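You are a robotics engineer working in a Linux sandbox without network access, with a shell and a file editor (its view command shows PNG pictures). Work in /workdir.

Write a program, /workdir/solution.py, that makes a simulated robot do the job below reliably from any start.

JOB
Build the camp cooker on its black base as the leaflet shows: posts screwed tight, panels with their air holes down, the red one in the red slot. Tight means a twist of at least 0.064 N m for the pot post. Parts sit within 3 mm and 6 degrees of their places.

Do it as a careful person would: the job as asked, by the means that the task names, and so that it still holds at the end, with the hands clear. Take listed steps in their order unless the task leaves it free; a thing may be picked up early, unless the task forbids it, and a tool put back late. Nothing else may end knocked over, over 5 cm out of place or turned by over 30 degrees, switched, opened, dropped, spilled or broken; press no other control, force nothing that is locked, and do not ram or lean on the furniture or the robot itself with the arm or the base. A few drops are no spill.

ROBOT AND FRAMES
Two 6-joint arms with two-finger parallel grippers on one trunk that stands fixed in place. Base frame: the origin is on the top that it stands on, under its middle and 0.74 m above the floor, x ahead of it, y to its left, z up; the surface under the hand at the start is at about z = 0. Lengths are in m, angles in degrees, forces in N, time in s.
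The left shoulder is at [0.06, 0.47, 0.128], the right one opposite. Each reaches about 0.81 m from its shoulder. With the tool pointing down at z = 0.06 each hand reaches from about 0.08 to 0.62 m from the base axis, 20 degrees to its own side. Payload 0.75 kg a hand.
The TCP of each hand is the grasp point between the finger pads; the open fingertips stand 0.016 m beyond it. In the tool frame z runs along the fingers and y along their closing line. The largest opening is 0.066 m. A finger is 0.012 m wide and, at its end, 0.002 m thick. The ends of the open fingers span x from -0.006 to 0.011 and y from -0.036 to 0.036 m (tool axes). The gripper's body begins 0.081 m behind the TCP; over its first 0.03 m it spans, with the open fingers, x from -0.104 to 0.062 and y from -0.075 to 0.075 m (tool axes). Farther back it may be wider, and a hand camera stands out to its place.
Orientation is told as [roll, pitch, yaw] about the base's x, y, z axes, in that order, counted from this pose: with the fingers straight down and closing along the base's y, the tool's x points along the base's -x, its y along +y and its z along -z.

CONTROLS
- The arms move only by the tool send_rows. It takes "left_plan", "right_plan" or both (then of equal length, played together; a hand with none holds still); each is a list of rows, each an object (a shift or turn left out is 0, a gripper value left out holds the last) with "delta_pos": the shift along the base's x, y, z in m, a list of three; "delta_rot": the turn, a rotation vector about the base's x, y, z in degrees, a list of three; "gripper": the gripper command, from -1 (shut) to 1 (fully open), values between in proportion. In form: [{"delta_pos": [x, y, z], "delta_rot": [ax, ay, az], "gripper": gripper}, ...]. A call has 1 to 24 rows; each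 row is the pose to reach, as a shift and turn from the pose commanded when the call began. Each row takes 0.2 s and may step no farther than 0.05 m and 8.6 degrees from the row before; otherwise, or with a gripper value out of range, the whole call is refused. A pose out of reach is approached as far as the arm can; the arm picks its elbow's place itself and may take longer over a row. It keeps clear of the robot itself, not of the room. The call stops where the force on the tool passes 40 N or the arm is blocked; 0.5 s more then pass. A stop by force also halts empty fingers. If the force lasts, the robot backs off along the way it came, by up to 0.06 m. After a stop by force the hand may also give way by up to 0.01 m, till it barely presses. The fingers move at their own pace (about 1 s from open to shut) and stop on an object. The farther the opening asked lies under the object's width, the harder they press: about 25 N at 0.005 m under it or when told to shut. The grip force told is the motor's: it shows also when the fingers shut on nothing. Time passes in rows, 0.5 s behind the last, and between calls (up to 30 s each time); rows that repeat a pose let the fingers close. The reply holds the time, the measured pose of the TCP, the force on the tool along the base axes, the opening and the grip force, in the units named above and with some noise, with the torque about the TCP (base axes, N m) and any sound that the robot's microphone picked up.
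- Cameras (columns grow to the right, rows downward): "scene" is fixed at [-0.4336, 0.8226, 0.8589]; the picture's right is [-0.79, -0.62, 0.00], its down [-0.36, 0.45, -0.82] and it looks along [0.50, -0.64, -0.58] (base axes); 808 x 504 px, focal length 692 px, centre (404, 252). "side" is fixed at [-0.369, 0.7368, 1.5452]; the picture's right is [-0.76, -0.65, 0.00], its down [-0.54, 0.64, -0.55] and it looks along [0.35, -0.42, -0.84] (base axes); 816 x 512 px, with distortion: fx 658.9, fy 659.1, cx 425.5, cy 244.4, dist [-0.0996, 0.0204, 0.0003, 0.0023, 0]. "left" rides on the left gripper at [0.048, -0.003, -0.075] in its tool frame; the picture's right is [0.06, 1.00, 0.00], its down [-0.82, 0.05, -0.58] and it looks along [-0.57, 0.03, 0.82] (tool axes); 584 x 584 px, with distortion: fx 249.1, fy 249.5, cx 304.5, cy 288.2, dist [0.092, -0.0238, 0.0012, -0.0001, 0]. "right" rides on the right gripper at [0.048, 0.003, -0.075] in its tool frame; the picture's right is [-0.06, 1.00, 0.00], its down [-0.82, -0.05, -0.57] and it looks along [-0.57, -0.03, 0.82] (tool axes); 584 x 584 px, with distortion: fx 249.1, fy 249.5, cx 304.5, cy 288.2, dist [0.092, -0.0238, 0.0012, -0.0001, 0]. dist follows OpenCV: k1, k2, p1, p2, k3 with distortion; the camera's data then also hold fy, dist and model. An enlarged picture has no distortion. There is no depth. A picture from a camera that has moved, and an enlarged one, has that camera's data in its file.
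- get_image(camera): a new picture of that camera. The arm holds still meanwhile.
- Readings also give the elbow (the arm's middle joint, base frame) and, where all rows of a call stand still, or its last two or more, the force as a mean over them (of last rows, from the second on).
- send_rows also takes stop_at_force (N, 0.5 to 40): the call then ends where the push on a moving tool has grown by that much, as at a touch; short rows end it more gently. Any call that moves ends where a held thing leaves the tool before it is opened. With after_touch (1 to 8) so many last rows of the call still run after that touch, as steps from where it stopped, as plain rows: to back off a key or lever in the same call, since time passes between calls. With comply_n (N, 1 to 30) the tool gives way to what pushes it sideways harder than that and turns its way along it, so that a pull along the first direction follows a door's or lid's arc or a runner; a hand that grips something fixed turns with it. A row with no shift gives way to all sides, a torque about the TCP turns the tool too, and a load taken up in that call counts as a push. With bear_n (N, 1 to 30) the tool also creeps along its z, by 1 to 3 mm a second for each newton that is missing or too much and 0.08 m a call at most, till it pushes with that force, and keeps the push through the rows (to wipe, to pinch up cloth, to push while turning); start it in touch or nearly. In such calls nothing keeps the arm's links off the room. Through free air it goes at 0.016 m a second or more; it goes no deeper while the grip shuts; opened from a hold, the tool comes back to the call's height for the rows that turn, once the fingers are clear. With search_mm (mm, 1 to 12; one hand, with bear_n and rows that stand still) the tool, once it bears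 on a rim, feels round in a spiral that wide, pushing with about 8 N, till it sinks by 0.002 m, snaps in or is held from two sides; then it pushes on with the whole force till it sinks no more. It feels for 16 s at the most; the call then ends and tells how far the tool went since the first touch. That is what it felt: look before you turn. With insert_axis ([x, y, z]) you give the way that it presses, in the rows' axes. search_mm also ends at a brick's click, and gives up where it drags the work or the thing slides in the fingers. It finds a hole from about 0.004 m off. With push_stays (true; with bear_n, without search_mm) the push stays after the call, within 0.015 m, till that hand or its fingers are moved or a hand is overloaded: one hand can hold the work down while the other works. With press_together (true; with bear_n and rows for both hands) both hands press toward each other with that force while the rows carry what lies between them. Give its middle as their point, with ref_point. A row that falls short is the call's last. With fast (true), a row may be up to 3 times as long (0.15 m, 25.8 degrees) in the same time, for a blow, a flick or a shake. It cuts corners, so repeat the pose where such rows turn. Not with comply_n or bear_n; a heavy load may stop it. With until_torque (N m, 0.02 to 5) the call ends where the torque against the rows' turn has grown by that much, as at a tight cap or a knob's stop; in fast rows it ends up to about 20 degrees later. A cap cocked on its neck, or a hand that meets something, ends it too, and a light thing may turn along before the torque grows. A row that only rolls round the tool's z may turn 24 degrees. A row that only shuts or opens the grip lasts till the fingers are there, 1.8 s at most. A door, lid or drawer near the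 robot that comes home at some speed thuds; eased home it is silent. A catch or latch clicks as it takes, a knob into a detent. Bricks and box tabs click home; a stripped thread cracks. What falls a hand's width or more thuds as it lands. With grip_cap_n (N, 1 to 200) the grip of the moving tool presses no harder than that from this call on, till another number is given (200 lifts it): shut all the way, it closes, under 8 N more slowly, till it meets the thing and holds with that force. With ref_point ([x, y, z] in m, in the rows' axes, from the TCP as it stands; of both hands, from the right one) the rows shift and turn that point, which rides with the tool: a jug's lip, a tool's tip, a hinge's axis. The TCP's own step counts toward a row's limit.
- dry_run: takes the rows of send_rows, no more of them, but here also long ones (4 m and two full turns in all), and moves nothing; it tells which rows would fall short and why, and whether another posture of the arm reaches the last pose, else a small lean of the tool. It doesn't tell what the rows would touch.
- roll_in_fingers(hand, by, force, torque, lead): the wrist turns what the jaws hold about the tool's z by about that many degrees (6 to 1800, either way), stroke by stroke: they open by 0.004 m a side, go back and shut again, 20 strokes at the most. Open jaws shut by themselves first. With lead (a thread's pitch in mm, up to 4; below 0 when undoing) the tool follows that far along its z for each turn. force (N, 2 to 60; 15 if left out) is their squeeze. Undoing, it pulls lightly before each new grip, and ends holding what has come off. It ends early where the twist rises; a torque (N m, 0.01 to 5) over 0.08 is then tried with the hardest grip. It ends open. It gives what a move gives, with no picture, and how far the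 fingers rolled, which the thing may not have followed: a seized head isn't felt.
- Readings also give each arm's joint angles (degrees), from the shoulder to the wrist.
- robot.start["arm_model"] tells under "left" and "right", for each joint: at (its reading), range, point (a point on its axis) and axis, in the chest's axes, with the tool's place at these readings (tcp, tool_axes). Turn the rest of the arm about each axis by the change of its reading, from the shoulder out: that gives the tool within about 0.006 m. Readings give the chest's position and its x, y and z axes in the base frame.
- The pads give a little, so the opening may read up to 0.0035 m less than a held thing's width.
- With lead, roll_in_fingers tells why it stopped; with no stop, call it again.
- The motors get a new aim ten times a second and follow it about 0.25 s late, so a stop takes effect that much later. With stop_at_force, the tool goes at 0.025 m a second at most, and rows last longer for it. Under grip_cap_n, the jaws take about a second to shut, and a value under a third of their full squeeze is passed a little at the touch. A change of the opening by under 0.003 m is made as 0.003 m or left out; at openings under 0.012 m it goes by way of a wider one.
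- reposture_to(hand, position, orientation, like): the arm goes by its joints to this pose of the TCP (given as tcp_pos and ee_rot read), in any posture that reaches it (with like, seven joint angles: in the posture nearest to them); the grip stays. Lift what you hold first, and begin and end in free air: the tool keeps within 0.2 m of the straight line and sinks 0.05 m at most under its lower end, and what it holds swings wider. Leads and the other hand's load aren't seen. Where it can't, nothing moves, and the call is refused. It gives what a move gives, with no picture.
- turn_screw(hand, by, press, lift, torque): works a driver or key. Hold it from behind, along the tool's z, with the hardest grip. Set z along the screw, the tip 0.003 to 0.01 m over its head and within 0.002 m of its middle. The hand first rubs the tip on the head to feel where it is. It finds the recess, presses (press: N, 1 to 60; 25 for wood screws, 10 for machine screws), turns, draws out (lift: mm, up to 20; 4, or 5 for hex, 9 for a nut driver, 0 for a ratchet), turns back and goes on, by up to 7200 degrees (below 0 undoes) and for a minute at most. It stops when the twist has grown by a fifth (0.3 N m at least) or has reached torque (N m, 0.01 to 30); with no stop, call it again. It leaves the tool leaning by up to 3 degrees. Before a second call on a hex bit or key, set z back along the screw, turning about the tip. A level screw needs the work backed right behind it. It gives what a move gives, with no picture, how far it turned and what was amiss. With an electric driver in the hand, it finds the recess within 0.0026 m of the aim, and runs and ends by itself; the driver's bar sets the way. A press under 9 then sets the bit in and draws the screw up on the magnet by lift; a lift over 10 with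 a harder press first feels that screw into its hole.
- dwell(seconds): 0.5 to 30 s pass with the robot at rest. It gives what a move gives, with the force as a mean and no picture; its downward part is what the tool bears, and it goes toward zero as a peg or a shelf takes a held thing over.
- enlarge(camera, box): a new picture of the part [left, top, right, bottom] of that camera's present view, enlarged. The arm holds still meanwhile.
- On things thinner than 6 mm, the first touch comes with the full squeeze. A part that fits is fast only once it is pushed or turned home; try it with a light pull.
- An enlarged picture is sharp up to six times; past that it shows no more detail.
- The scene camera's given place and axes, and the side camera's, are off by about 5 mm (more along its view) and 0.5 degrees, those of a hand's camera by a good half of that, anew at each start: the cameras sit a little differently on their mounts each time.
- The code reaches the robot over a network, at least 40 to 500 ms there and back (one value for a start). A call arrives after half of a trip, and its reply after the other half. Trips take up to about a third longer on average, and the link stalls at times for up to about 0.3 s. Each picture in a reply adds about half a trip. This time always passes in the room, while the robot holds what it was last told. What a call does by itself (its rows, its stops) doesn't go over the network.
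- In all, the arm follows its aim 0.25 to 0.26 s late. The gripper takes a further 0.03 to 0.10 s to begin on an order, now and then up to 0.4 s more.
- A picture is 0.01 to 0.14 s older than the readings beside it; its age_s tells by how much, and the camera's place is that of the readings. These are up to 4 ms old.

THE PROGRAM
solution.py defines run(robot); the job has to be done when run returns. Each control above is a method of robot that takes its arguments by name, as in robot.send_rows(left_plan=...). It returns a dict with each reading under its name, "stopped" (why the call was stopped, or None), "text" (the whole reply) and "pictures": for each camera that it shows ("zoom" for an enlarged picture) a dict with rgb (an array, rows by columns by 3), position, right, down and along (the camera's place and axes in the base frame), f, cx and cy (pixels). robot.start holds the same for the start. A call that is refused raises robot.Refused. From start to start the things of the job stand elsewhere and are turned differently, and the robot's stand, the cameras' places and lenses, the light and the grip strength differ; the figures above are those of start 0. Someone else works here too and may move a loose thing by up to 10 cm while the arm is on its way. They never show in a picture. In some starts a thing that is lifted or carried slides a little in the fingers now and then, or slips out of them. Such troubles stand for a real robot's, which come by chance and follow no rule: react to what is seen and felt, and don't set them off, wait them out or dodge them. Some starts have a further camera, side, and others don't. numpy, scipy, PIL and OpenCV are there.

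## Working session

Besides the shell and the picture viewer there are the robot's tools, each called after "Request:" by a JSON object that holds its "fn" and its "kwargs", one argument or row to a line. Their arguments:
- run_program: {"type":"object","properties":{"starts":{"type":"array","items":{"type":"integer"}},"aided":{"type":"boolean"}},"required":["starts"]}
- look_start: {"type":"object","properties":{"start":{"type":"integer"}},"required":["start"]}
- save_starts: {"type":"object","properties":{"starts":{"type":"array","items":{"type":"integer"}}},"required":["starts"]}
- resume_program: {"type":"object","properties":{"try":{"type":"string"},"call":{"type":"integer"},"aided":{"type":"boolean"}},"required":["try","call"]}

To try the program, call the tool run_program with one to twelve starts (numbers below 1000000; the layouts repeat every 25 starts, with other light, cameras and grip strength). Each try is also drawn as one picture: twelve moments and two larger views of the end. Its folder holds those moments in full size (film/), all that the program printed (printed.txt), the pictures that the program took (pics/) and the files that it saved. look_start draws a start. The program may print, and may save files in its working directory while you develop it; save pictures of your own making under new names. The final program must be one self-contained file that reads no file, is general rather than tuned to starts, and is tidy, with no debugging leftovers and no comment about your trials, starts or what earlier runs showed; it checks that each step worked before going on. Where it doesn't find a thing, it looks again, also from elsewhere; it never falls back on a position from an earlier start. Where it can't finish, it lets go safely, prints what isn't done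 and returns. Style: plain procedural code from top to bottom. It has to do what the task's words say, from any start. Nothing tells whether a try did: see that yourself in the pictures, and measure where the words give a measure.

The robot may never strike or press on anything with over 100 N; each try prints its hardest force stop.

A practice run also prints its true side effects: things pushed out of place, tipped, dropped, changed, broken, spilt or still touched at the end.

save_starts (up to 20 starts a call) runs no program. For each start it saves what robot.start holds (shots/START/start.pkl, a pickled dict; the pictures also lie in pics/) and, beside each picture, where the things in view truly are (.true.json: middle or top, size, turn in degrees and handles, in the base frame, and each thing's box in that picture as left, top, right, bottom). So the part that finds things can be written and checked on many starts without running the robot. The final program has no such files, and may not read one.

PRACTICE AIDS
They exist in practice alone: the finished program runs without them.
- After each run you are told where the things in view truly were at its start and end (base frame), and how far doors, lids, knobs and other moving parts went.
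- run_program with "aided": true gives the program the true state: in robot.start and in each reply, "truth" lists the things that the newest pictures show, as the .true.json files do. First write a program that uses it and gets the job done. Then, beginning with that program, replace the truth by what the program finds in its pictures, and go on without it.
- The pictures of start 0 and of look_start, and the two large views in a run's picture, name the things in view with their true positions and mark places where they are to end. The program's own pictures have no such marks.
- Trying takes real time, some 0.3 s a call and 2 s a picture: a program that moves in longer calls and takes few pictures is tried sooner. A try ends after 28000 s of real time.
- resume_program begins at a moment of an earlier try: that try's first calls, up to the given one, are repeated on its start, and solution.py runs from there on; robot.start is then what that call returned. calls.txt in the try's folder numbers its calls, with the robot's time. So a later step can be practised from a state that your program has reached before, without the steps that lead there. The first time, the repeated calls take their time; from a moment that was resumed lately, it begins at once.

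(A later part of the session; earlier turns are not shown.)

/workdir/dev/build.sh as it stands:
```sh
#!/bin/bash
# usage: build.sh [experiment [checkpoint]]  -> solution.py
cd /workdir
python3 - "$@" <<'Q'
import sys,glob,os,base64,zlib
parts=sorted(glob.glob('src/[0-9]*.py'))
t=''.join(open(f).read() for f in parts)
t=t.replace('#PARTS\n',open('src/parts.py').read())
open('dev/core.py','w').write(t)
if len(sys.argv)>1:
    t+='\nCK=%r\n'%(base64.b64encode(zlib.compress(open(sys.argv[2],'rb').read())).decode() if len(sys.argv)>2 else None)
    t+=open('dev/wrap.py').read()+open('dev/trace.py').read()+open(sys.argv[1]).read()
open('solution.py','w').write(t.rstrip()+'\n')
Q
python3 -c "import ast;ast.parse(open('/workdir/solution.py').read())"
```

```bash
cd /workdir && sed -n 891,1300p solution.py
```

```text
def pinch(point, heading=0.0, lean=0.0):
    """The tool's pose that has the middle of its pads on the point (millimetres, degrees)."""
    return hand_pose(np.array(point) * MM, heading * DEG, lean * DEG) @ shift(*-PAD)


def handling(thing, turns, grips, footprint, width, clear, entry, slack=4.0, leeway=2.5, squeeze=200):
    """How a kind of part is handled; lengths are in millimetres.

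    turns: in how many turns about its axis it looks the same.
    grips: (tool pose, cost) in its frame.
    footprint: upright bars (end, end, radius, top) that enclose it.
    width, clear: the opening that holds it, and the one that passes round it.
    entry: how far above its seat it first meets it.
    slack, leeway: how far beside its seat it may be let go, and how far it may stay.
    """
    vars(thing).update(turns=turns, grips=grips, width=width * MM, clear=clear * MM, entry=entry * MM, slack=slack * MM,
                       leeway=leeway * MM, squeeze=squeeze, top=footprint[0][3] * MM,
                       height=max(bar[3] for bar in footprint) * MM,
                       footprint=[(np.r_[a, top] * MM, np.r_[b, top] * MM, r * MM) for a, b, r, top in footprint])


def disc(radius, top):
    return (0, 0), (0, 0), radius, top


def leaning(z, leans, offsets=(0,)):
    return [(pinch((x, 0, z), 0, lean), 0.06 * abs(lean) + 0.1 * abs(x)) for lean in leans for x in offsets]


def wall_grips(radius, z, azimuths, leans):
    return [(spin(azimuth * DEG) @ pinch((radius, 0, z), heading, lean), 0.08 * abs(lean))
            for azimuth in azimuths for heading in (90, -90) for lean in leans]


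def facing_handle(grips):
    """Makes a grip on the pot the dearer the farther it has the camera from the handle, which shows its turn."""
    return [(grip, cost + 40 * norm((apply(grip, CAMERA) - POT.handle[1])[:2])) for grip, cost in grips]


TABS = [(*apply(spin(k * DEG), [(52, -9, 0), (52, 9, 0)])[:, :2], 1.5, 22) for k in (60, 180, 300)]
POT_BARS = [disc(41, 70), ((-41, 0), (-66, 0), 3, 62)]
POT_BY_HANDLE = SimpleNamespace(**vars(POT))
handling(POST, 24, leaning(56, (0, 10, 16, 22, 30)), [disc(7.5, 70), disc(3, 83)],
         width=14.5, clear=36, entry=5.5)
handling(PAN, 72, wall_grips(33, 11.5, [0], (-5, 0, 5)), [disc(34, 16)],
         width=1.3, clear=18, entry=4.5, slack=2.2)
handling(STOVE, 24, leaning(23, (-18, -12, 0, 12, 18)), [disc(29.5, 44)],
         width=58, clear=66, entry=14, slack=1.4, leeway=1.5, squeeze=12)
handling(COVER, 24, leaning(11, (0, 10, 20)), [disc(18.5, 2), disc(6, 17)],
         width=12, clear=26, entry=5, slack=1.8, leeway=2.1)
handling(RING, 3, wall_grips(51.8, 13.5, [60], (-12, 0, 12)), [disc(56, 4)] + TABS,
         width=2.6, clear=18, entry=13.5)
handling(TALL_PANEL, 2, leaning(77, (0, 10, 20, 30)), [((-37, 0), (37, 0), 1.2, 85)],
         width=2, clear=22, entry=12)
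handling(RED_PANEL, 2, leaning(40, (0, 10, 20, 30), (0, -10, -20)), [((-37, 0), (37, 0), 1.2, 45)],
         width=2, clear=18, entry=8)
handling(POT, 1, facing_handle(wall_grips(40.3, 58, range(-120, 121, 30), (-12, 0, 12))), POT_BARS,
         width=1.5, clear=20, entry=19, slack=1.2, leeway=1.5)
handling(POT_BY_HANDLE, 1, leaning(55, (10, 20, 30), [-60]), POT_BARS,
         width=5.6, clear=24, entry=0)
handling(LID, 24, leaning(23, (-25, 0, 15, 20, 25, 35)), [disc(43, 12), disc(9, 30)],
         width=17, clear=36, entry=8, slack=1.6, leeway=1.9)
# A fallen post is gripped so far aslant that the hand stays above the mat as it stands it up, or squarely to shift it.
FALLEN_GRIPS = [(pinch((-2 * np.sign(lean), 0, z), 0, lean), 0.3 * (abs(lean) - 55) + 0.2 * abs(z - 56))
                for lean in (-62, -55, 55, 65) for z in (48, 56, 63)]
FALLEN_GRIPS += [(pinch((-2 * np.sign(lean), 0, z), 0, lean), 1) for lean in (-90, 90) for z in (12, 28, 44, 60)]
BASE.footprint = [(np.array([0, 0, 0.011]), np.array([0, 0, 0.011]), 0.1)] + [
    (*apply(spin(k * 60 * DEG), [(SLOT_RADIUS, -0.037, 0.022), (SLOT_RADIUS, 0.037, 0.022)]), 0.006) for k in range(6)]


def hand_points(opening):
    """Points all over the fingers, the gripper's body and its camera, in the tool's frame."""
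    levels = np.array([(16.6, -1.5, 9, 2), (0, -7, 12, 8), (-20, -15, 17, 19), (-40, -23, 22, 27), (-48, -26, 30, 28),
                       (-60, -29, 33, 29)]) * MM
    points = []
    for z in np.linspace(levels[-1, 0], levels[0, 0], 14):
        low, high, thick = (np.interp(-z, -levels[:, 0], levels[:, k]) for k in (1, 2, 3))
        points += [(x, side * (opening / 2 + y), z) for x in np.linspace(low, high, 7) for y in np.linspace(0, thick, 4)
                   for side in (1, -1)]
    camera = [CAMERA + (x, y, 0.003) for x in (-0.015, 0, 0.015) for y in (-0.018, 0, 0.018)]
    return np.r_[points, BODY, camera]


def obstacles(but=None):
    """The upright bars that enclose the known parts, the held one and this one left out."""
    placed = [(part.thing, pose_of(part)) for part in cell.parts
              if part is not but and part.pose is not None and part.carrier in (None, "base")]
    placed.append((BASE, cell.base))
    return [(apply(pose, a), apply(pose, b), r) for thing, pose in placed for a, b, r in thing.footprint]


def clearances(points, bars):
    """How near the points come to the robot's trunk and to each bar."""
    rooms = [norm(points[:, :2], axis=1).min() - TRUNK]
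    for a, b, radius in bars:
        along, offsets = (b - a)[:2], points[:, :2] - a[:2]
        offsets = offsets - np.clip(offsets @ along / (along @ along + 1e-12), 0, 1)[:, None] * along
        rooms.append(np.maximum(np.hypot(*offsets.T) - radius, points[:, 2] - max(a[2], b[2])).min())
    return np.array(rooms)


def awkwardness(arm, tool, points, bars):
    """The cost of a pose: a stretched or folded arm, little room, a grip that has just failed, a far-turned wrist."""
    wrist = apply(tool, [0, 0, -0.2]) + [0, 0, 0.035] - arm.shoulder
    folded = max(0.0, 0.24 - norm(wrist), 0.14 - shoulder_room(arm, tool))
    stretch = max(0.0, norm(wrist) - 0.572) / 0.01 + folded / 0.02
    if stretch > 3.5 or apply(tool, BODY)[:, 2].min() < MAT + 0.012:
        return np.inf
    crowding = np.exp(np.minimum(-clearances(apply(tool, points), bars) / 0.004, 4)).sum()
    repeats = sum(np.exp(-norm(gap(tool, snag) / spread(30, 35)) ** 2) for snag in cell.snags)
    turned = abs(wrap(bearing(-tool[:3, 0]) - bearing(wrist))) / np.pi
    return stretch ** 2 + 12 * crowding + 4 * repeats + turned + 20 * abs(tool[2, 1])


def clear_of(thing, grip):
    """How far above the grip the fingertips are clear of the part."""
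    return max(0.03, thing.height + 0.014 - apply(grip, [0, 0, TIP])[2])


def best_turn(arm, thing, pose, grip, points, bars):
    """Among the turns in which the thing looks the same, the pose that suits the grip best, and its cost."""
    bars = [bar for bar in bars if norm((bar[0] - pose[:3, 3])[:2]) < 0.16 + bar[2]]
    poses = [pose @ spin(2 * np.pi * k / thing.turns) for k in range(thing.turns)]
    costs = [awkwardness(arm, option @ grip, points, bars) for option in poses]
    lifts = np.eye(4), shift(z=clear_of(thing, grip) + 0.005)
    for k in np.argsort(costs)[:12]:
        if costs[k] < np.inf and all(posture(arm, lift @ poses[k] @ grip) is not None for lift in lifts):
            return poses[k], costs[k]
    return pose, np.inf


def mat_behind(part):
    """Where a part lies on the bare top, the raised mat may begin right behind it."""
    x, y, z = pose_of(part)[:3, 3]
    middle = np.array([x + 0.6 * part.thing.footprint[0][2] + 1.0, y, MAT])
    return [(middle, middle, 1.0)] if z < MAT / 2 else []


def has_fallen(part):
    return part.thing is POST and part.pose is not None and tilt_of(pose_of(part)) > 45 * DEG


def opening_for(part):
    """How far the fingers open to pass round the part; a fallen post often lies close beside something."""
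    return 0.025 if has_fallen(part) else part.thing.clear


def plan_move(part, seat):
    """The arm and grip that take the part from where it is to the seat (base frame), or None."""
    thing, bars, plans = part.thing, obstacles(but=part) + cell.pegs, []
    taking, leaving = hand_points(opening_for(part)), hand_points(min(thing.width + 0.008, WIDEST))
    for arm in cell.arms:
        for grip, cost in FALLEN_GRIPS if has_fallen(part) else thing.grips:
            start, first = best_turn(arm, thing, pose_of(part), grip, taking, bars + mat_behind(part))
            if first < np.inf:
                end, second = best_turn(arm, thing, cell.base @ seat, grip, leaving, bars)
                cost = cost + first + second
                plans.append(SimpleNamespace(arm=arm, grip=grip, start=start, seat=inv(cell.base) @ end, cost=cost))
    return min((plan for plan in plans if plan.cost < np.inf), key=lambda plan: plan.cost, default=None)


def plan_wedge(part, seat):
    """The arm and the grip, by the fingertips and a little askew, for the top of a panel that stands in its slot."""
    bars, points, plans = obstacles(but=part), hand_points(part.thing.clear), []
    for lean, bank, x in itertools.product(range(-30, 31, 10), range(-16, 17, 8), (0, -20)):
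        grip = hand_pose((x * MM, 0, part.thing.top - 0.002), 6 * DEG, lean * DEG, bank * DEG) @ shift(*-PAD)
        for arm in cell.arms:
            pose, cost = best_turn(arm, part.thing, cell.base @ seat, grip, points, bars)
            cost += 0.06 * abs(lean) + 0.05 * abs(bank) + 0.1 * abs(x)
            plans.append(SimpleNamespace(arm=arm, grip=grip, start=pose, seat=inv(cell.base) @ pose, cost=cost))
    if min(plan.cost for plan in plans) == np.inf:
        raise Trouble("no hand can reach the %s in its slot" % part.thing.name)
    return min(plans, key=lambda plan: plan.cost)


def aloft(arm, tool):
    """The pose raised till the hand and what it holds pass over everything."""
    points = [apply(part.pose, part.thing.points * [1, 1, 0]) for part in cell.parts if part.carrier == arm.hand]
    points = apply(tool, np.concatenate(points + [BODY, [(0, 0, TIP)]]))
    lowest = points[points[:, 2].argmin()]
    tops = [max(a[2], b[2]) for a, b, _ in obstacles()] if cell.base is not None else []
    rise = max(0.0, max(tops + [MAT + TALL_PANEL.height]) + 0.02 - lowest[2])
    raised = shift(z=rise) @ tool
    return raised if posture(arm, raised) is not None else within_reach(arm, raised, lowest + [0, 0, rise], elbow=22)


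def carry(arm, goal):
    """Goes up, across and down to the goal."""
    here = true_tool(arm)
    if norm(gap(here, goal)[:2]) < 0.015 and norm(gap(here, goal)[3:]) < 20 * DEG:
        return travel(arm, goal)
    ends = (aloft(arm, here), here), (aloft(arm, goal), goal)
    travel(arm, *[above for above, end in ends if above[2, 3] > end[2, 3] + 0.003], goal)


def park(arm):
    side = np.sign(arm.shoulder[1])
    carry(arm, hand_pose((0.30, 0.36 * side, 0.22), -side * 30 * DEG))


def take_turn(arm):
    """Gets the other arm out of this one's way."""
    for other in cell.arms:
        if other is not arm and true_tool(other)[1, 3] * np.sign(other.shoulder[1]) < 0.3:
            park(other)


# ---------------------------------------------------------------- finding the parts

BENCH = (0.08, 0.5), (-0.47, 0.52)
LEAFLET_EDGE = 0.46
RACK_PITCH = 0.045


def panel_sketch(panel, bright, half):
    """A panel from afar: its top edge shines as a broad stripe."""
    edges = [line((-0.033, side * half, panel.top), (0.033, side * half, panel.top), 20, -side * bright)
             for side in (1, -1)]
    edges += [line((x, 0, 0.014), (x, 0, panel.top - 0.005), 10) for x in (-0.038, 0.038)]
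    return shape(panel.name, edges)


def fallen_sketch():
    """A post that lies along x, from above: its outline, brighter within."""
    corners = np.array([(-40, 0, 7.5), (-40, 7.4, 7.5), (30, 7.4, 7.5), (30, 3, 7.5), (40, 3, 7.5), (43, 0, 7.5)]) * MM
    return shape("fallen post", [line(a * [1, side, 1], b * [1, side, 1], count, -side)
                                 for a, b, count in zip(corners, corners[1:], (5, 12, 3, 6, 2)) for side in (1, -1)])


FALLEN_POST = fallen_sketch()
LYING = shift(-0.04, 0, 0.0075) @ frame(turn([0, 90 * DEG, 0]))
SKETCHES = {"tall panel": panel_sketch(TALL_PANEL, 1, 0.003), "red panel": panel_sketch(RED_PANEL, 0, 0.002)}


def nearest_views(views, point, count):
    """The views that have the point in their picture, the nearest first."""
    views = [view for view in views if in_picture(view, pixels(view, apply(inv(view.camera), point)), -30)]
    return sorted(views, key=lambda view: norm(view.camera[:3, 3] - point))[:count]


def scan(views, sketch, yaws, centre, reach):
    """Poses on the mat within reach of the centre at which the views show edges like the sketch's, the best first."""
    side, found = 0.048, []
    grid = np.array([(x, y, 0) for x in np.arange(0, side, 0.004) for y in np.arange(0, side, 0.004)])
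    for corner in [(x, y, MAT) for x in np.arange(*BENCH[0], side) for y in np.arange(*BENCH[1], side)]:
        middle = corner + grid.mean(0)
        near = nearest_views(views, middle, 4) if norm((middle - centre)[:2]) < reach else []
        for yaw in np.radians(yaws):
            poses, merit = np.tile(spin(yaw), (len(grid), 1, 1)), np.zeros(len(grid))
            poses[:, :3, 3] = corner + grid
            for view in near:
                edges = own_edges(sketch, apply(spin(-yaw), view.camera[:3, 3] - middle))
                merit += np.maximum(agreement(view, poses, edges[::len(edges) // 40 + 1], 1.6), 0) ** 2
            found += [(merit[k], poses[k]) for k in np.argsort(-merit)[:4] if merit[k] > 0]
    return [pose for _, pose in sorted(found, key=lambda entry: -entry[0])]


def leading(poses, apart, admitted):
    """The first six of the admitted poses that lie so far apart."""
    chosen = []
    for pose in poses:
        if len(chosen) < 6 and all(norm((pose - other)[:2, 3]) > apart for other in chosen) and admitted(pose):
            chosen.append(pose)
    return chosen


def likeness(views, thing, pose):
    """How well the views bear the pose out, from 0 to 1."""
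    if thing.name.endswith("panel"):
        top_edge = apply(pose, line((-0.03, 0, thing.top - 0.002), (0.03, 0, thing.top - 0.002), 15)[:, :3])
        if (max(redness(view, top_edge) for view in views) > 0.4) != (thing is RED_PANEL):
            return 0.0
    shown = [(view, showing(view, thing, pose)) for view in views]
    total = sum(len(edges) * agreement(view, pose[None], edges, 0.8)[0] for view, edges in shown if len(edges))
    return total / (sum(len(edges) for _, edges in shown) + 15)


def examine(views, thing, pose, racked=False):
    """Works a rough pose out fully. Gives its likeness, counted higher for a panel in the racks, and the pose."""
    views, pivot = nearest_views(views, pose[:3, 3], 3), shift(z=thing.top)
    if not views:
        return 0.0, pose
    if thing.turns == 2:
        span = spread(2, 11, 3, 7, 1, 1.5) if racked else spread(18, 5, 3, 7, 2, 7)
    else:
        span = spread(7, 7, 9, *[7 if thing.top > 0.04 else 16] * 2, 0)
    pose = search_pose(views, thing, pose, span, 1.3, 3000, pivot)
    turned = [pose @ spin(yaw) for yaw in np.arange(0, 360 / thing.turns, 3) * DEG]
    if thing.name == "pot":
        pose = max(turned, key=lambda option: handle_blues(views, option).clip(0).sum())
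    elif thing is RING:
        pose = max(turned, key=lambda option: likeness(views, thing, option))
    pose = fit_pose(views, thing, pose, loose_doubt(thing), (3, 2, 2), pivot=pivot).pose
    merit = likeness(views, thing, pose) * (1.5 if racked else 1)
    if apply(pose, thing.points)[:, 2].min() < -0.007 or (thing.turns == 2 and tilt_of(pose) > 13 * DEG):
        merit /= 2
    return merit, upright_under(apply(pose, [0, 0, thing.top]), pose) if thing.turns == 2 else pose


def upright_under(point, pose):
    return shift(point[0], point[1], MAT) @ spin(bearing(pose[:3, 0]))


def loose_doubt(thing):
    return spread(4, 4, 3, 4, 4, 4 if thing.turns < 6 else 0.01)


def is_free(thing, pose):
    """Whether a thing at this pose would stand clear of the base and of the parts already known."""
    a, b, radius = thing.footprint[0]
    return clearances(apply(pose, np.linspace(a, b, 5)) * [1, 1, 0], obstacles()).min() > max(radius - 0.012, 0.008)


def beside_panels():
    """Where a panel would stand in the racks next to those of the loose panels that are known."""
    loose = [part.pose for part in cell.parts if part.thing.turns == 2 and part.carrier is None]
    return [pose @ shift(y=side * RACK_PITCH) for pose in loose if pose is not None for side in (1, -1)]


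def find(views, thing, last=None):
    """Gives poses to the missing parts of a kind that the views show; with a last pose, only round that."""
    missing = [part for part in cell.parts if part.thing is thing and part.pose is None]
    if not missing:
        return
    centre, reach = (np.zeros(3), 1.0) if last is None else (last[:3, 3], 0.17)
    yaws = range(0, 180, 10) if thing.turns == 2 else [0]
    rough, examined = scan(views, SKETCHES.get(thing.name, thing), yaws, centre, reach), {}
    for part in missing:
        chosen = leading(rough, 0.025, lambda pose: is_free(thing, pose))
        racks = beside_panels() + ([] if last is None else [upright_under(centre, last)])
        racks = [pose for pose in racks if thing.turns == 2 and norm((pose[:3, 3] - centre)[:2]) < reach]
        for k, pose in enumerate(racks + chosen):
            if pose.tobytes() not in examined and is_free(thing, pose):
                examined[pose.tobytes()] = examine(views, thing, pose, k < len(racks))
        merit, pose = max((entry for entry in examined.values() if is_free(thing, entry[1])),
                          key=lambda entry: entry[0], default=(0, None))
        if merit < {"post": 0.3, "tall panel": 0.3, "red panel": 0.18}.get(thing.name, 0.38):
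            return
        part.pose, part.carrier = pose, None


def yellowness(view):
    """The view with only the yellowness of its picture, in which brass stands out from the mat."""
    _, green, blue = view.image.transpose(2, 0, 1)
    image = np.dstack([255 * (green - blue) / (green + blue + 20)] * 3)
    return SimpleNamespace(**{**vars(view), "image": image, "slopes": {}})


def find_fallen(views, last):
    """The pose of a post that lies on its side, or None; with a last pose, only round that."""
    views, found = [yellowness(view) for view in views], []
    centre, reach = (np.zeros(3), 0.6) if last is None else (last[:3, 3], 0.17)
    poses = scan(views, FALLEN_POST, range(0, 360, 8), centre, reach)
    for rough in leading(poses, 0.012, lambda pose: pose[0, 3] < LEAFLET_EDGE):
        near = nearest_views(views, rough[:3, 3], 3)
        for pose in rough, rough @ shift(-0.01) @ spin(np.pi):
            pose = search_pose(near, FALLEN_POST, pose, spread(12, 4, 9, 0, 6, 6), 1.3, 3000)
            found.append((likeness(near, FALLEN_POST, pose), pose @ LYING))
    merit, pose = max(found, key=lambda entry: entry[0], default=(0, None))
    return pose if merit > 0.4 else None


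def find_again(views, part, last=None):
    """Looks for one part in new views; a post may have fallen over."""
    part.pose = find_fallen(views, last) if part.thing is POST else None
    find(views, part.thing, last)


def look_down(arm, spot, swing=0.0):
    """A wide picture of the mat round the spot."""
    target = np.r_[spot[:2], MAT]
    carry(arm, within_reach(arm, viewpoint(target, bearing(target - arm.shoulder) + swing, 0.32, -10 * DEG), target))
    return look(arm)


def survey(arm, swing=0.0):
    """Pictures of this arm's half of the mat."""
    side = np.sign(arm.shoulder[1])
    take_turn(arm)
    set_opening(arm, WIDEST)
    return [look_down(arm, (x, y * side), swing) for x, y in ((0.2, 0.08), (0.36, 0.15), (0.36, 0.34), (0.19, 0.34))]


def look_for(part, last=None):
    """Looks for a part round the place where it was last, then all over the mat from new sides."""
    part.pose, part.carrier = None, None
    if last is not None:
        spot = last[:3, 3]
        arm = min(cell.arms, key=lambda arm: norm(arm.shoulder - spot))
        take_turn(arm)
        set_opening(arm, WIDEST)
        find_again([look_down(arm, spot, swing * DEG) for swing in (-40, 0, 40)], part, last)
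    for swing in (25, -25):
        if part.pose is None:
            find_again([view for arm in cell.arms for view in survey(arm, swing * DEG)], part)
    if part.pose is None:
        raise Trouble("the %s was not found" % part.thing.name)


# ---------------------------------------------------------------- taking and putting


def sight_base(arm):
    """Notes where the base is now; it slides a little when it is worked on."""
    view, doubt = look(arm, base_outline(), margin=4), spread(2, 2, 1, 0.3, 0.3, 1)
    near = fit_pose([view], BASE, cell.base, doubt, reaches=(5, 3, 2, 2))
    for span, tries, share, count in ((spread(4, 4, 0.5, 0, 0, 3), 800, 0.55, 25),
                                      (spread(40, 40, 0.5, 0, 0, 15), 15000, 0.75, 60)):
```

```bash
cd /workdir && sed -n 1301,1620p solution.py
```

```text
        guess = search_pose([view], BASE, cell.base, span, 2, tries)
        fit = fit_pose([view], BASE, guess, doubt, reaches=(5, 3, 2, 2))
        fit = fit if fit.share > near.share + 0.1 else near
        if fit.share > share and fit.count > count:
            cell.base = shift(*fit.pose[:3, 3]) @ spin(bearing(fit.pose[:3, 0]))
            return


def sight_standing(arm, thing, pose, off, views, least=0.55):
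    """Adds a close view of a part that should stand within so many millimetres of the pose. Gives its pose, or None."""
    views.append(look(arm, apply(pose, thing.points), margin=25))
    pivot, doubt, prior = shift(z=thing.top), loose_doubt(thing), None
    if thing.turns != 2:
        yaw = {1: 18 + off, 3: 4 + 2 * off}.get(thing.turns, 0)
        span = spread(off + 4, off + 4, 3 * len(views), 2 + off / 2, 2 + off / 2, yaw)
    elif len(views) > 1:
        span = spread(off + 3, off + 8, 7, 8, 10, 2 + off)
    else:
        pivot, span = shift(z=0.005), spread(3 + 1.5 * off, 1.5 * off, 0, 8, 0, 1 + off)
        doubt, prior = span + spread(0.3, 0.15), pose
    best = SimpleNamespace(pose=pose, share=0.0)

    def search(middle, scope, blur, tries):
        if best.share >= 0.8:
            return best
        guess = search_pose(views, thing, middle, scope, blur, tries, pivot)
        return max(best, fit_pose(views, thing, guess, doubt, (6, 4, 3, 2), prior, pivot), key=lambda fit: fit.share)
    for blur in (2, 3, 1.5):
        best = search(pose, span, blur, 6000)
    for blur in (3, 2) if thing.turns != 2 else ():
        best = search(pose, span * [1, 1, 3, 3, 3, 1], blur, 18000)
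        best = search(best.pose, spread(2, 2, 4, 5, 5, 0) + span * [0, 0, 0, 0, 0, 0.25], blur / 2, 6000)
    if thing is POT and (handle_blues(views, best.pose) - 0.05).clip(-0.05, 0.05).sum() < 0:
        return None
    return best.pose if best.share > (least if prior is None else max(least, 0.66)) else None


def step_aside(arm, target):
    """Moves the camera to see the target from another side."""
    ahead, now = bearing(target - arm.shoulder), bearing(-true_tool(arm)[:3, 0])
    heading = ahead - np.copysign(60 * DEG, wrap(now - ahead))
    carry(arm, aloft(arm, within_reach(arm, viewpoint(target, heading, 0.16, 10 * DEG), target)))


def check_grip(arm, thing):
    if cell.reading[arm.hand + "_finger_force"] < 3:
        take_reading(cell.robot.dwell(seconds=1.5))
    if not max(EMPTY, thing.width - 0.005) < arm.opening < thing.width + 0.003:
        raise Lost("the %s is not in the fingers" % thing.name)


def sight_held(arm, part):
    """Notes how the part sits in the fingers, where it may slide (a panel in its plane). Tells whether it showed."""
    thing = part.thing
    check_grip(arm, thing)
    view = look(arm, apply(pose_of(part), thing.points))
    pose, pivot = view.tool @ part.pose, inv(part.pose) @ shift(*PAD)
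    play = spread(1, 0.4, 1, 0.3, 2, 0.5) if thing.turns == 2 else spread(1.5, 1, 1.5, 3, 3, 2)
    best = fit_pose([view], thing, pose, play, (5, 4, 3, 2), pivot=pivot)
    margin, good = (0.025, 0.96) if thing.turns == 2 else (0.08, 0.85)
    for k, scales in enumerate(([3, 2, 3, 1, 2, 1], [5, 2, 9, 2, 8, 2], [9, 2, 16, 4, 10, 2])):
        if best.share < good - 0.05 * k:
            guess = search_pose([view], thing, pose, play * scales, 1.5, 5000 * 2 ** k, pivot)
            fit = fit_pose([view], thing, guess, play * scales, (4, 3, 2), pose, pivot)
            best = fit if fit.share > max(0.65 + 0.05 * k, best.share + margin) else best
    if best.share > 0.5:
        slip = untwist(inv(pose @ pivot) @ best.pose @ pivot) * ([1, 0, 1, 0, 1, 0] if thing.turns == 2 else 1)
        part.pose = shift(*PAD) @ twist(slip) @ inv(pivot)
    return best.share > 0.5


def hover(plan, part, pose):
    """Brings the open hand over the part at this pose."""
    take_turn(plan.arm)
    set_opening(plan.arm, opening_for(part))
    carry(plan.arm, shift(z=clear_of(part.thing, plan.grip)) @ pose @ plan.grip)


def half_way(pose, panel):
    """Where the fingers meet a leaning panel: stood up about its middle, but left as it is within its own plane."""
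    middle = shift(z=0.55 * panel.top)
    return righted(pose @ middle, unit([0, 0, 1] - pose[2, 0] * pose[:3, 0])) @ inv(middle)


def grasp(plan, part):
    """Sights the part from close by, gets the fingers round it and shuts them."""
    arm, thing, pose = plan.arm, part.thing, plan.start
    lift = shift(z=clear_of(thing, plan.grip))
    hover(plan, part, pose)
    for _ in range(3):
        pose = sight_standing(arm, thing, pose, 4, [])
        if pose is None:
            raise Lost("the %s is not where it was" % thing.name)
        part.pose, part.carrier = pose, None
        goal = (half_way(pose, thing) if thing.turns == 2 else pose) @ plan.grip
        if norm(gap(true_tool(arm), goal)[:2]) < 0.005:
            break
        carry(arm, lift @ goal)
    blocked = not creep(arm, goal, learn=0.5) or (gap(goal, true_tool(arm))[2] > 0.0035 and arm.force[2] > 10)
    if not blocked:
        settle(arm, goal)
    if blocked or norm(apply(inv(true_tool(arm)) @ goal, PAD) - PAD) > 0.005:
        creep(arm, lift @ goal)
        raise Trouble("the fingers did not get round the %s" % thing.name)
    set_opening(arm, 0, grip_cap_n=thing.squeeze)
    part.plan, plan.start, plan.gripped = plan, part.pose, true_tool(arm)
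    x, _, z = apply(inv(plan.gripped) @ goal, PAD) - PAD
    part.pose, part.carrier = shift(x, 0, z) @ inv(plan.grip), arm.hand
    check_grip(arm, thing)


def take(plan, part):
    """Grips the part and lifts it clear."""
    grasp(plan, part)
    creep(plan.arm, shift(z=0.03) @ plan.gripped, pace=0.008)
    sight_held(plan.arm, part)


def off_seat(thing, pose, seat):
    """How far beside and above its seat a part is: a panel by its foot, a round part by its rim."""
    mark = [0, 0, 0.005 if thing.turns == 2 else thing.top]
    offset = apply(pose, mark) - apply(seat, mark)
    return norm(offset[:2]), offset[2]


def put(plan, part):
    """Sets the held part into its seat. Where it lands on a rim it is lifted and tried again, a little to one side."""
    arm, thing = plan.arm, part.thing

    def goal(z, aside=(0, 0)):
        return shift(*aside, z) @ cell.base @ plan.seat @ inv(part.pose)
    height, blocked = thing.entry + 0.005, 0
    carry(arm, goal(thing.entry + 0.016))
    for attempt in range(10):
        sight_base(arm)
        if not (sight_held(arm, part) or sight_held(arm, part)):
            raise Trouble("the %s does not show in the fingers" % thing.name)
        aside = 0.0007 * max(0, blocked - 1) ** 0.5 * spin(2.4 * blocked)[:2, 0]
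        creep(arm, goal(height, aside), learn=0.6)
        settle(arm, goal(height, aside), part.pose[:3, 3], 1.3 * MM, 2)
        if thing.entry > 0.01 and height > thing.entry:
            creep(arm, goal(thing.entry - 0.007, aside), learn=0)
        if off_seat(thing, pose_of(part), cell.base @ plan.seat)[1] < thing.entry - 0.002 or thing.entry < 0.01:
            creep(arm, goal(-0.002, aside), learn=0)
            short = off_seat(thing, pose_of(part), cell.base @ plan.seat)[1]
            if 1.2 * MM < short < max(0.0034, 0.5 * thing.entry):
                creep(arm, goal(-0.002 - short, aside), learn=0)
        sight_held(arm, part)
        beside, above = off_seat(thing, pose_of(part), cell.base @ plan.seat)
        if above > max(0.0034, 0.3 * thing.entry) or beside > thing.slack + 0.002:
            blocked, height = blocked + 1, thing.entry + 0.005
        elif beside > thing.slack + 0.1 * MM * attempt:
            height = 0.005
        else:
            return
        creep(arm, goal(height + 0.003, aside), learn=0.6)
    raise Trouble("the %s did not go into its seat" % thing.name)


def release(plan, part):
    """Takes the push off, opens the fingers and draws them away."""
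    arm, thing = plan.arm, part.thing
    seated = true_tool(arm)
    creep(arm, shift(z=0.001) @ seated, learn=0)
    risen = gap(seated, true_tool(arm))[2]
    if risen > 2.5 * MM:
        creep(arm, shift(z=0.001 - risen) @ seated, learn=0)
    here = true_tool(arm)
    part.pose, part.carrier = inv(cell.base) @ pose_of(part), "base"
    set_opening(arm, min(WIDEST, thing.width + 0.012))
    creep(arm, shift(z=clear_of(thing, plan.grip)) @ here, pace=0.008)


def slide(plan, part):
    """Slides a part back into its seat without lifting it."""
    grasp(plan, part)
    goal = cell.base @ plan.seat @ inv(part.pose)
    creep(plan.arm, goal, learn=0.5)
    settle(plan.arm, goal, part.pose[:3, 3], 0.8 * MM)
    release(plan, part)


def sits_well(part, seat):
    """Whether the part is in its seat; a panel may still lean there."""
    thing = part.thing
    beside, above = off_seat(thing, part.pose, seat)
    turned = abs(wrap(bearing(part.pose[:3, 0]) - bearing(seat[:3, 0]), 2 * np.pi / thing.turns)) * (thing.turns < 6)
    upright = tilt_of(part.pose) < (8 if thing.turns == 2 else 5) * DEG
    return beside < min(part.leeway, 2.7 * MM) and abs(above) < 2.3 * MM and turned < 3.5 * DEG and upright


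def is_seated(arm, part, seat):
    """Sights the part on the base and tells whether it sits as it should; in doubt it looks from a second side too."""
    thing, views, top = part.thing, [], shift(z=part.thing.top)
    upright = righted(inv(cell.base) @ pose_of(part) @ top) @ inv(top)
    expected = seat if thing.turns == 2 or has_fallen(part) else upright
    for off in (0, 6):
        if views:
            step_aside(arm, apply(cell.base @ expected, [0, 0, thing.top]))
        sight_base(arm)
        pose = sight_standing(arm, thing, cell.base @ expected, off, views)
        if pose is not None:
            part.pose, part.carrier = inv(cell.base) @ pose, "base"
            if sits_well(part, seat):
                return True
    if pose is None:
        raise Lost("the %s does not show in its seat" % thing.name)
    return False


def stands_firm(part, seat, within):
    """Whether a panel is upright in its slot; a tall one only stays so if it also sits there corner to corner."""
    lean = apply(inv(seat) @ part.pose, [0, 0, part.thing.top])[1]
    askew = abs(wrap(bearing(part.pose[:3, 0]) - bearing(seat[:3, 0]), np.pi))
    return abs(lean) < min(within, 0.05 * part.thing.top) and (askew > 0.3 * DEG or part.thing is RED_PANEL)


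def wedge(part, seat):
    """Stands a panel upright: it is loose in its slot, so its top is pinched askew and let go till it stays."""
    thing = part.thing
    plan = plan_wedge(part, seat)
    arm, top = plan.arm, [0, 0, thing.top]
    take_turn(arm)
    set_opening(arm, thing.clear)
    astride = shift(*(apply(part.pose, top) - apply(seat, top)) / 2) @ plan.seat @ plan.grip
    carry(arm, shift(z=0.025) @ cell.base @ astride)
    sight_base(arm)
    creep(arm, cell.base @ astride, learn=0.5)
    against = np.zeros(3)
    for attempt in range(14):
        settle(arm, cell.base @ shift(*against) @ plan.seat @ plan.grip, PAD, 0.9 * MM, 4)
        set_opening(arm, 0, grip_cap_n=thing.squeeze)
        set_opening(arm, thing.clear)
        sight_base(arm)
        pose = sight_standing(arm, thing, cell.base @ seat, 0, [])
        if pose is None:
            break
        part.pose = inv(cell.base) @ pose
        if stands_firm(part, seat, min(1.4 + 0.2 * attempt, 2.8) * MM):
            break
        upward = unit(apply(seat, top) - apply(part.pose, top)) * [1, 1, 0]
        against = np.clip(against + 0.5 * MM * upward, -3 * MM, 3 * MM)
    creep(arm, shift(z=0.03) @ true_tool(arm), pace=0.008)
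    return arm


def stand_panel(part, seat):
    """Sees to it that a panel in its slot stands upright. Tells whether it does."""
    for _ in range(3):
        if not stands_firm(part, seat, 2.8 * MM) and not is_seated(wedge(part, seat), part, seat):
            return False
    return stands_firm(part, seat, 2.8 * MM)


# ---------------------------------------------------------------- screwing

STROKE = 310 * DEG


def screwing_grip(arm, part, roll):
    """The hand upright on the post, its wrist rolled so far clockwise from the middle."""
    spot = np.r_[apply(cell.base, part.seat[:3, 3])[:2], cell.base[2, 3] + PLATE + 0.058]
    joints = posture(arm, hand_pose(spot, bearing(spot - arm.shoulder)) @ shift(*-PAD), elbow=16)
    if joints is None:
        raise Trouble("the %s hand cannot reach the post" % arm.hand)
    return hand_pose(spot, bearing(spot - arm.shoulder)) @ spin(roll - joints[5] * arm.clockwise) @ shift(*-PAD)


def roll_to(arm, part, roll, step=22 * DEG, **options):
    """Rolls the hand round the post. Tells whether it got there."""
    first, path = arm.joints[5] * arm.clockwise, [arm.joints]
    for angle in np.linspace(first, roll, int(abs(roll - first) / step) + 2)[1:]:
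        path.append(solve_joints(arm, screwing_grip(arm, part, angle), path[-1]))
    return send_path(arm, path[1:], 0.5 * ("until_torque" not in options), fast=step > 8 * DEG, **options)


def grip_post(arm, part, roll):
    """Opens, rolls back and takes the post anew in the middle of the pads."""
    set_opening(arm, 0.03)
    roll_to(arm, part, roll)
    sight_base(arm)
    settle(arm, screwing_grip(arm, part, roll), PAD, 1.5 * MM, 2)
    set_opening(arm, 0, grip_cap_n=POST.squeeze)
    check_grip(arm, POST)


def over_post(arm, part, roll):
    grip = screwing_grip(arm, part, roll)
    return within_reach(arm, shift(z=0.048) @ grip, apply(shift(z=0.048) @ grip, PAD), elbow=24)


def screw(part):
    """Screws a post that stands on its stud down, stroke by stroke, till the fingers slip on it."""
    spot = pose_of(part)[:3, 3]
    arm = min(cell.arms, key=lambda arm: norm(arm.shoulder + arm.unknowns[:3] - spot))
    take_turn(arm)
    set_opening(arm, 0.03)
    carry(arm, over_post(arm, part, 0))
    if not (is_seated(arm, part, part.seat) or sits_well(part, shift(z=-THREAD) @ part.seat)):
        raise Trouble("the post does not stand on its stud")
    carry(arm, over_post(arm, part, 0))
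    creep(arm, screwing_grip(arm, part, 0))
    tight = False
    for _ in range(12):
        grip_post(arm, part, -STROKE / 2)
        if roll_to(arm, part, STROKE / 2, until_torque=0.08):
            continue
        grip_post(arm, part, -25 * DEG)
        roll_to(arm, part, 25 * DEG, 5 * DEG, until_torque=0.25)
        tight = cell.reading[arm.hand + "_moment"][2] > 0.09 and arm.opening > POST.width - 0.0015
        if tight:
            break
    set_opening(arm, 0.03)
    creep(arm, over_post(arm, part, arm.joints[5] * arm.clockwise), pace=0.008)
    part.pose = shift(z=-THREAD) @ part.seat
    if not (tight and is_seated(arm, part, shift(z=-THREAD) @ part.seat)):
        raise Trouble("the post did not get tight")


# ---------------------------------------------------------------- the job
```

```bash
cd /workdir && sed -n 1621,1900p solution.py
```

```text
THREAD = 0.004
KIT = [RING, POT, LID, STOVE, PAN, COVER] + [POST] * 3 + [TALL_PANEL] * 5 + [RED_PANEL]
HOSTS = {"stove": "pan", "cover": "stove", "lid": "pot"}


def stud(angle):
    return spin(angle * DEG) @ shift(STUD_RADIUS, 0, PLATE + THREAD)


def slot(angle):
    return spin(angle * DEG) @ shift(SLOT_RADIUS, 0, PLATE) @ spin(90 * DEG)


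def start_up(robot):
    cell.robot, cell.base, cell.anchored, cell.views, cell.snags = robot, None, False, [], []
    cell.parts = [SimpleNamespace(thing=thing, pose=None, carrier=None, seat=None, plan=None, leeway=0)
                  for thing in KIT]
    cell.left, cell.right = cell.arms = [new_arm(robot.start, hand) for hand in ("left", "right")]
    take_reading(robot.start)
    for arm in cell.arms:
        arm.lens = make_view(arm, robot.start["pictures"][arm.hand])


def prepare(hand):
    """Calibrates an arm on the base and has it look its half of the mat over."""
    arm = getattr(cell, hand)
    take_turn(arm)
    calibrate_arm(arm)
    cell.views += survey(arm)


def find_parts():
    """Finds the loose parts; each post stands on a short peg, which stays behind in the mat."""
    for thing in {thing.name: thing for thing in KIT}.values():
        find(cell.views, thing)
    tips = [apply(part.pose, [0, 0, 0.01]) for part in cell.parts if part.thing is POST and part.pose is not None]
    cell.pegs = [(tip, tip, 0.003) for tip in tips]


def stopovers(part):
    """Where a part may rest on its way (base frame): a panel in an empty slot, a fallen post clear of all else."""
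    if has_fallen(part):
        axis, bars = np.linspace([0, 0, 0], [0, 0, POST.height], 15), obstacles(but=part) + cell.pegs
        spots = [shift(-0.1, y) @ spin(np.pi) @ LYING for y in np.arange(-0.28, 0.33, 0.02)]
        return [spot for spot in spots if clearances(apply(cell.base @ spot, axis) * [1, 1, 0], bars).min() > 0.016]
    taken = [other.seat for other in cell.parts if other.seat is not None]
    slots = [slot(angle) for angle in range(0, 360, 60) if part.thing.turns == 2]
    return [spot for spot in slots if all(norm((seat - spot)[:3, 3]) > 0.01 for seat in taken)]


def next_leg(part, seat, direct):
    """The direct plan; where there is none, or a cramped one for a fallen post, the best first leg to a stopover."""
    before, options = (part.pose, part.carrier), [(direct.cost, direct)] if direct else []
    for stopover in stopovers(part) if not direct or (has_fallen(part) and direct.cost > 6) else []:
        first = plan_move(part, stopover)
        part.pose, part.carrier = stopover, "base"
        second = first and plan_move(part, seat)
        part.pose, part.carrier = before
        options += [(first.cost + second.cost, first)] if second else []
    if not options:
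        raise Trouble("no hand can bring the %s to its seat" % part.thing.name)
    return min(options, key=lambda option: option[0])[1]


def let_go(arm):
    """Frees a hand after a mishap; what is still in its fingers is first stood back where it was taken."""
    for part in cell.parts:
        if part.carrier == arm.hand and arm.opening > EMPTY:
            if norm(gap(true_tool(arm), part.plan.gripped)[:3]) > 0.01:
                carry(arm, shift(z=0.03) @ part.plan.gripped)
                settle(arm, shift(z=0.03) @ part.plan.gripped)
            creep(arm, part.plan.gripped, learn=0)
            part.pose, part.carrier = part.plan.start, None
        elif part.carrier == arm.hand:
            part.pose, part.carrier = pose_of(part), None
    set_opening(arm, min(WIDEST, arm.opening + 0.016))
    carry(arm, aloft(arm, true_tool(arm)))


def recover(plan, part):
    """Lets go and finds the part again: at its seat, where it was taken, or wherever else it has got to."""
    arm, thing = plan.arm, part.thing
    let_go(arm)
    last = pose_of(part)
    place = min(cell.base @ plan.seat, plan.start, key=lambda place: norm((last - place)[:2, 3]))
    part.pose, part.carrier, views, pose = place, None, [], None
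    for _ in range(2 if norm((last - place)[:2, 3]) < 0.025 else 0):
        step_aside(arm, apply(place, [0, 0, thing.top]))
        pose = sight_standing(arm, thing, place, 8, views, 0.7)
    if pose is None:
        return look_for(part, last)
    part.pose = pose
    if floor_under(pose[:3, 3]) > MAT:
        sight_base(arm)
        part.pose, part.carrier = inv(cell.base) @ pose, "base"


def aim_at(part, seat, host):
    """Where a part is let go: it follows its host's real place most of the way; the red panel starts aslant."""
    if host is not None:
        return shift(*0.7 * apply(inv(cell.base) @ pose_of(host), [0, 0, host.thing.top])[:2]) @ seat
    if part.thing is RED_PANEL:
        return seat @ shift(z=0.008) @ frame(turn([6 * DEG, 0, 0])) @ shift(z=-0.004)
    return seat


def next_part(thing):
    """The loose part of this kind to seat next: one gripped before, or else the nearest; one that has fallen last."""
    loose = [part for part in cell.parts if part.thing is thing and part.seat is None]
    return min(loose, key=lambda part: (has_fallen(part), part.plan is None, np.inf if part.pose is None
                                        else norm(gap(pose_of(part), cell.base)[:2])))


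def seat_part(part, seat):
    """Brings a part to its seat (base frame). Where it does not go in, the part that is to take it is looked at too."""
    thing = part.thing
    host = next((other for other in cell.parts if other.thing.name == HOSTS.get(thing.name)), None)
    if part.pose is None:
        look_for(part)
    for part.leeway in thing.leeway + 0.2 * MM * np.arange(7):
        if has_fallen(part) and not has_fallen(next_part(thing)):
            return fit_part(thing, seat)
        direct = plan_move(part, aim_at(part, seat, host))
        plan = next_leg(part, aim_at(part, seat, host), direct)
        try:
            take(plan, part)
            put(plan, part)
            release(plan, part)
            is_seated(plan.arm, part, seat if plan is direct else plan.seat)
        except Trouble as trouble:
            print(trouble)
            cell.snags.append(plan.start @ plan.grip)
            recover(plan, part)
            if host is not None and part.carrier is None and not isinstance(trouble, Lost):
                inspect(host)
        if part.carrier == "base" and sits_well(part, seat) and (thing.turns != 2 or stand_panel(part, seat)):
            part.seat, cell.snags = seat, []
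            return
    raise Trouble("the %s would not stay in its seat" % thing.name)


def fit_part(thing, seat):
    seat_part(next_part(thing), seat)


def inspect(part):
    """Looks at a fitted part again and puts it right if it has shifted. Tells whether it needed no touch."""
    part.thing = POT_BY_HANDLE if part.thing is POT else part.thing
    part.leeway = max(part.leeway + 0.2 * MM, 2.3 * MM)
    thing, seat, seated = part.thing, part.seat, False
    if part.pose is None:
        seat_part(part, seat)
    plan = plan_wedge(part, seat) if thing.turns == 2 else plan_move(part, seat)
    if plan is None:
        raise Trouble("no hand can reach the %s" % thing.name)
    hover(plan, part, cell.base @ plan.seat)
    try:
        seated = is_seated(plan.arm, part, seat)
    except Lost:
        recover(plan, part)
    if seated and (thing.turns != 2 or stands_firm(part, seat, 2.8 * MM)):
        return True
    if thing.name in ("stove", "pot") and part.carrier == "base":
        plan.start = pose_of(part) if thing.turns == 1 else cell.base @ plan.seat
        slide(plan, part)
    elif not (seated and stand_panel(part, seat)):
        seat_part(part, seat)
    return False


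def check_work(*names):
    """Inspects the parts of these kinds in turn, till a whole round needs no touch."""
    parts, untouched = [part for name in names for part in cell.parts if part.thing.name == name], 0
    for part in parts * 8:
        untouched = untouched + 1 if inspect(part) else 0
        if untouched == len(parts):
            return
    raise Trouble("the parts do not stay in their seats")


def screw_post(angle):
    screw(next(part for part in cell.parts if part.seat is not None and np.allclose(part.seat, stud(angle))))


STEPS = [("calibrating the %s arm" % hand, prepare, hand) for hand in ("right", "left")]
STEPS += [("finding the parts", find_parts)]
STEPS += [("post at %d degrees" % angle, fit_part, POST, stud(angle)) for angle in (-120, 0, 120)]
STEPS += [("tightening the post at %d degrees" % angle, screw_post, angle) for angle in (-120, 0, 120)]
STEPS += [("pan", fit_part, PAN, shift(z=PLATE)),
          ("stove", fit_part, STOVE, shift(z=PLATE + 0.0024)),
          ("cover", fit_part, COVER, shift(z=PLATE + 0.0424)),
          ("checking the stove", check_work, "stove", "cover"),
          ("ring", fit_part, RING, shift(z=PLATE + 0.07))]
STEPS += [("tall panel at %d degrees" % angle, fit_part, TALL_PANEL, slot(angle)) for angle in (-60, -120, 0, 60, 120)]
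STEPS += [("red panel", fit_part, RED_PANEL, slot(180)),
          ("standing the panels upright", check_work, "tall panel", "red panel"),
          ("pot", fit_part, POT, shift(z=PLATE + 0.074) @ spin(90 * DEG)),
          ("lid", fit_part, LID, shift(z=PLATE + 0.1368)),
          ("the last check", check_work, "pot", "lid", "tall panel", "red panel")]


def attempt(name, action, *arguments):
    """Runs one step and tells whether it worked."""
    try:
        action(*arguments)
    except (Trouble, cell.robot.Refused) as trouble:
        print("%s: %s" % (name, trouble))
        return False
    return True


def run(robot):
    start_up(robot)
    steps, failures = list(STEPS), 0
    while steps and failures < 4:
        if attempt(*steps[0]):
            steps.pop(0)
            continue
        failures += 1
        for arm in cell.arms:
            attempt("letting go", let_go, arm)
    for arm in cell.arms:
        attempt("drawing the hand back", park, arm)
    print("Not done: %s." % ", ".join(step[0] for step in steps) if steps else "The cooker is built.")
```

```bash
cd /workdir && cat dev/x7.py && cat tmp/seg.sh && awk 'length>120' solution.py | wc -l && (python3 -m pyflakes solution.py 2>&1 | head) ; cp solution.py keep/clean_050.py; rm -rf keep/src_050; cp -r src keep/src_050; dev/build.sh dev/x7.py; ls runs | tail -8
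```

```text
ALL=list(STEPS); _attempt=attempt; _run=run
def attempt(name,action,*a):
    print('==',name,now())
    def act(*a):
        try: action(*a)
        except Exception as e: say('FAILED',name,now(),repr(e)); traceback.print_exc(file=TR); raise
    ok=_attempt(name,act,*a); k=[s[0] for s in ALL].index(name)+1 if name in [s[0] for s in ALL] else 0
    if ok and k==3 and any(p.pose is None for p in cell.parts): say('missing',[p.thing.name for p in cell.parts if p.pose is None])
    if ok and k>=3: checkpoint('%02d'%k,step=k)
    if ok and k==len(ALL): say('finished',now())
    return ok
def body(robot):
    if CK:
        m=restore(robot); k=m['step'] if 'step' in m else min(m['k']+3,len(ALL)-1); STEPS[:]=ALL[k:]; globals()['start_up']=lambda robot: None
    _run(robot)
def run(robot): dev_run(robot,body)
_take=take; DROPPED=[]; TAKEN=[]; WHICH=[]
def take(plan,part):
    _take(plan,part)
    if not WHICH: WHICH.append(int(abs(cell.base[0,3])*1e7)%3)
    if not any(p is part for p in TAKEN): TAKEN.append(part)
    if part.thing is POST and not DROPPED and len(TAKEN)>WHICH[0]:
        DROPPED.append(part); arm=plan.arm
        rng=np.random.default_rng(int(abs(cell.base[0,3])*1e7)+len(DROPPED))
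        for _ in range(50):
            a=rng.uniform(0,2*np.pi); T=true_tool(arm); c=apply(T,PAD)
            goal=shift(*c)@frame(turn(np.array([np.cos(a),np.sin(a),0])*19*DEG))@shift(*-c)@T
            if has_room(arm,solve_joints(arm,goal,arm.joints),16): break
        creep(arm,goal); set_opening(arm,0.04); take_reading(cell.robot.dwell(seconds=2))
        say('   DROP',now(),'toward',round(a/DEG-90))
        raise Lost('dropped')
_lf=look_for
def look_for(part,last=None):
    try: _lf(part,last)
    finally: say('   truth',[t for t in truth('pot post') if t[2]>3])
def body(robot):
    k=0
    if CK: m=restore(robot); k=m['step']; globals()['start_up']=lambda robot: None
    STEPS[:]=ALL[k:7]
    _run(robot)
#!/bin/bash
# seg.sh RUN "step name" lines [skip]
n=$(grep -n "^== $2" runs/$1/trace.txt | head -1 | cut -d: -f1); sed -n "$n,\$p" runs/$1/trace.txt | grep -v "^  File\|^    [a-z^~]" | tail -n +${4:-1} | head -$3 | cut -c1-165
0
python3.13: No module named pyflakes
048_start109
048_start113
049_start100
049_start101
049_start102
049_start105
049_start106
049_start107
```

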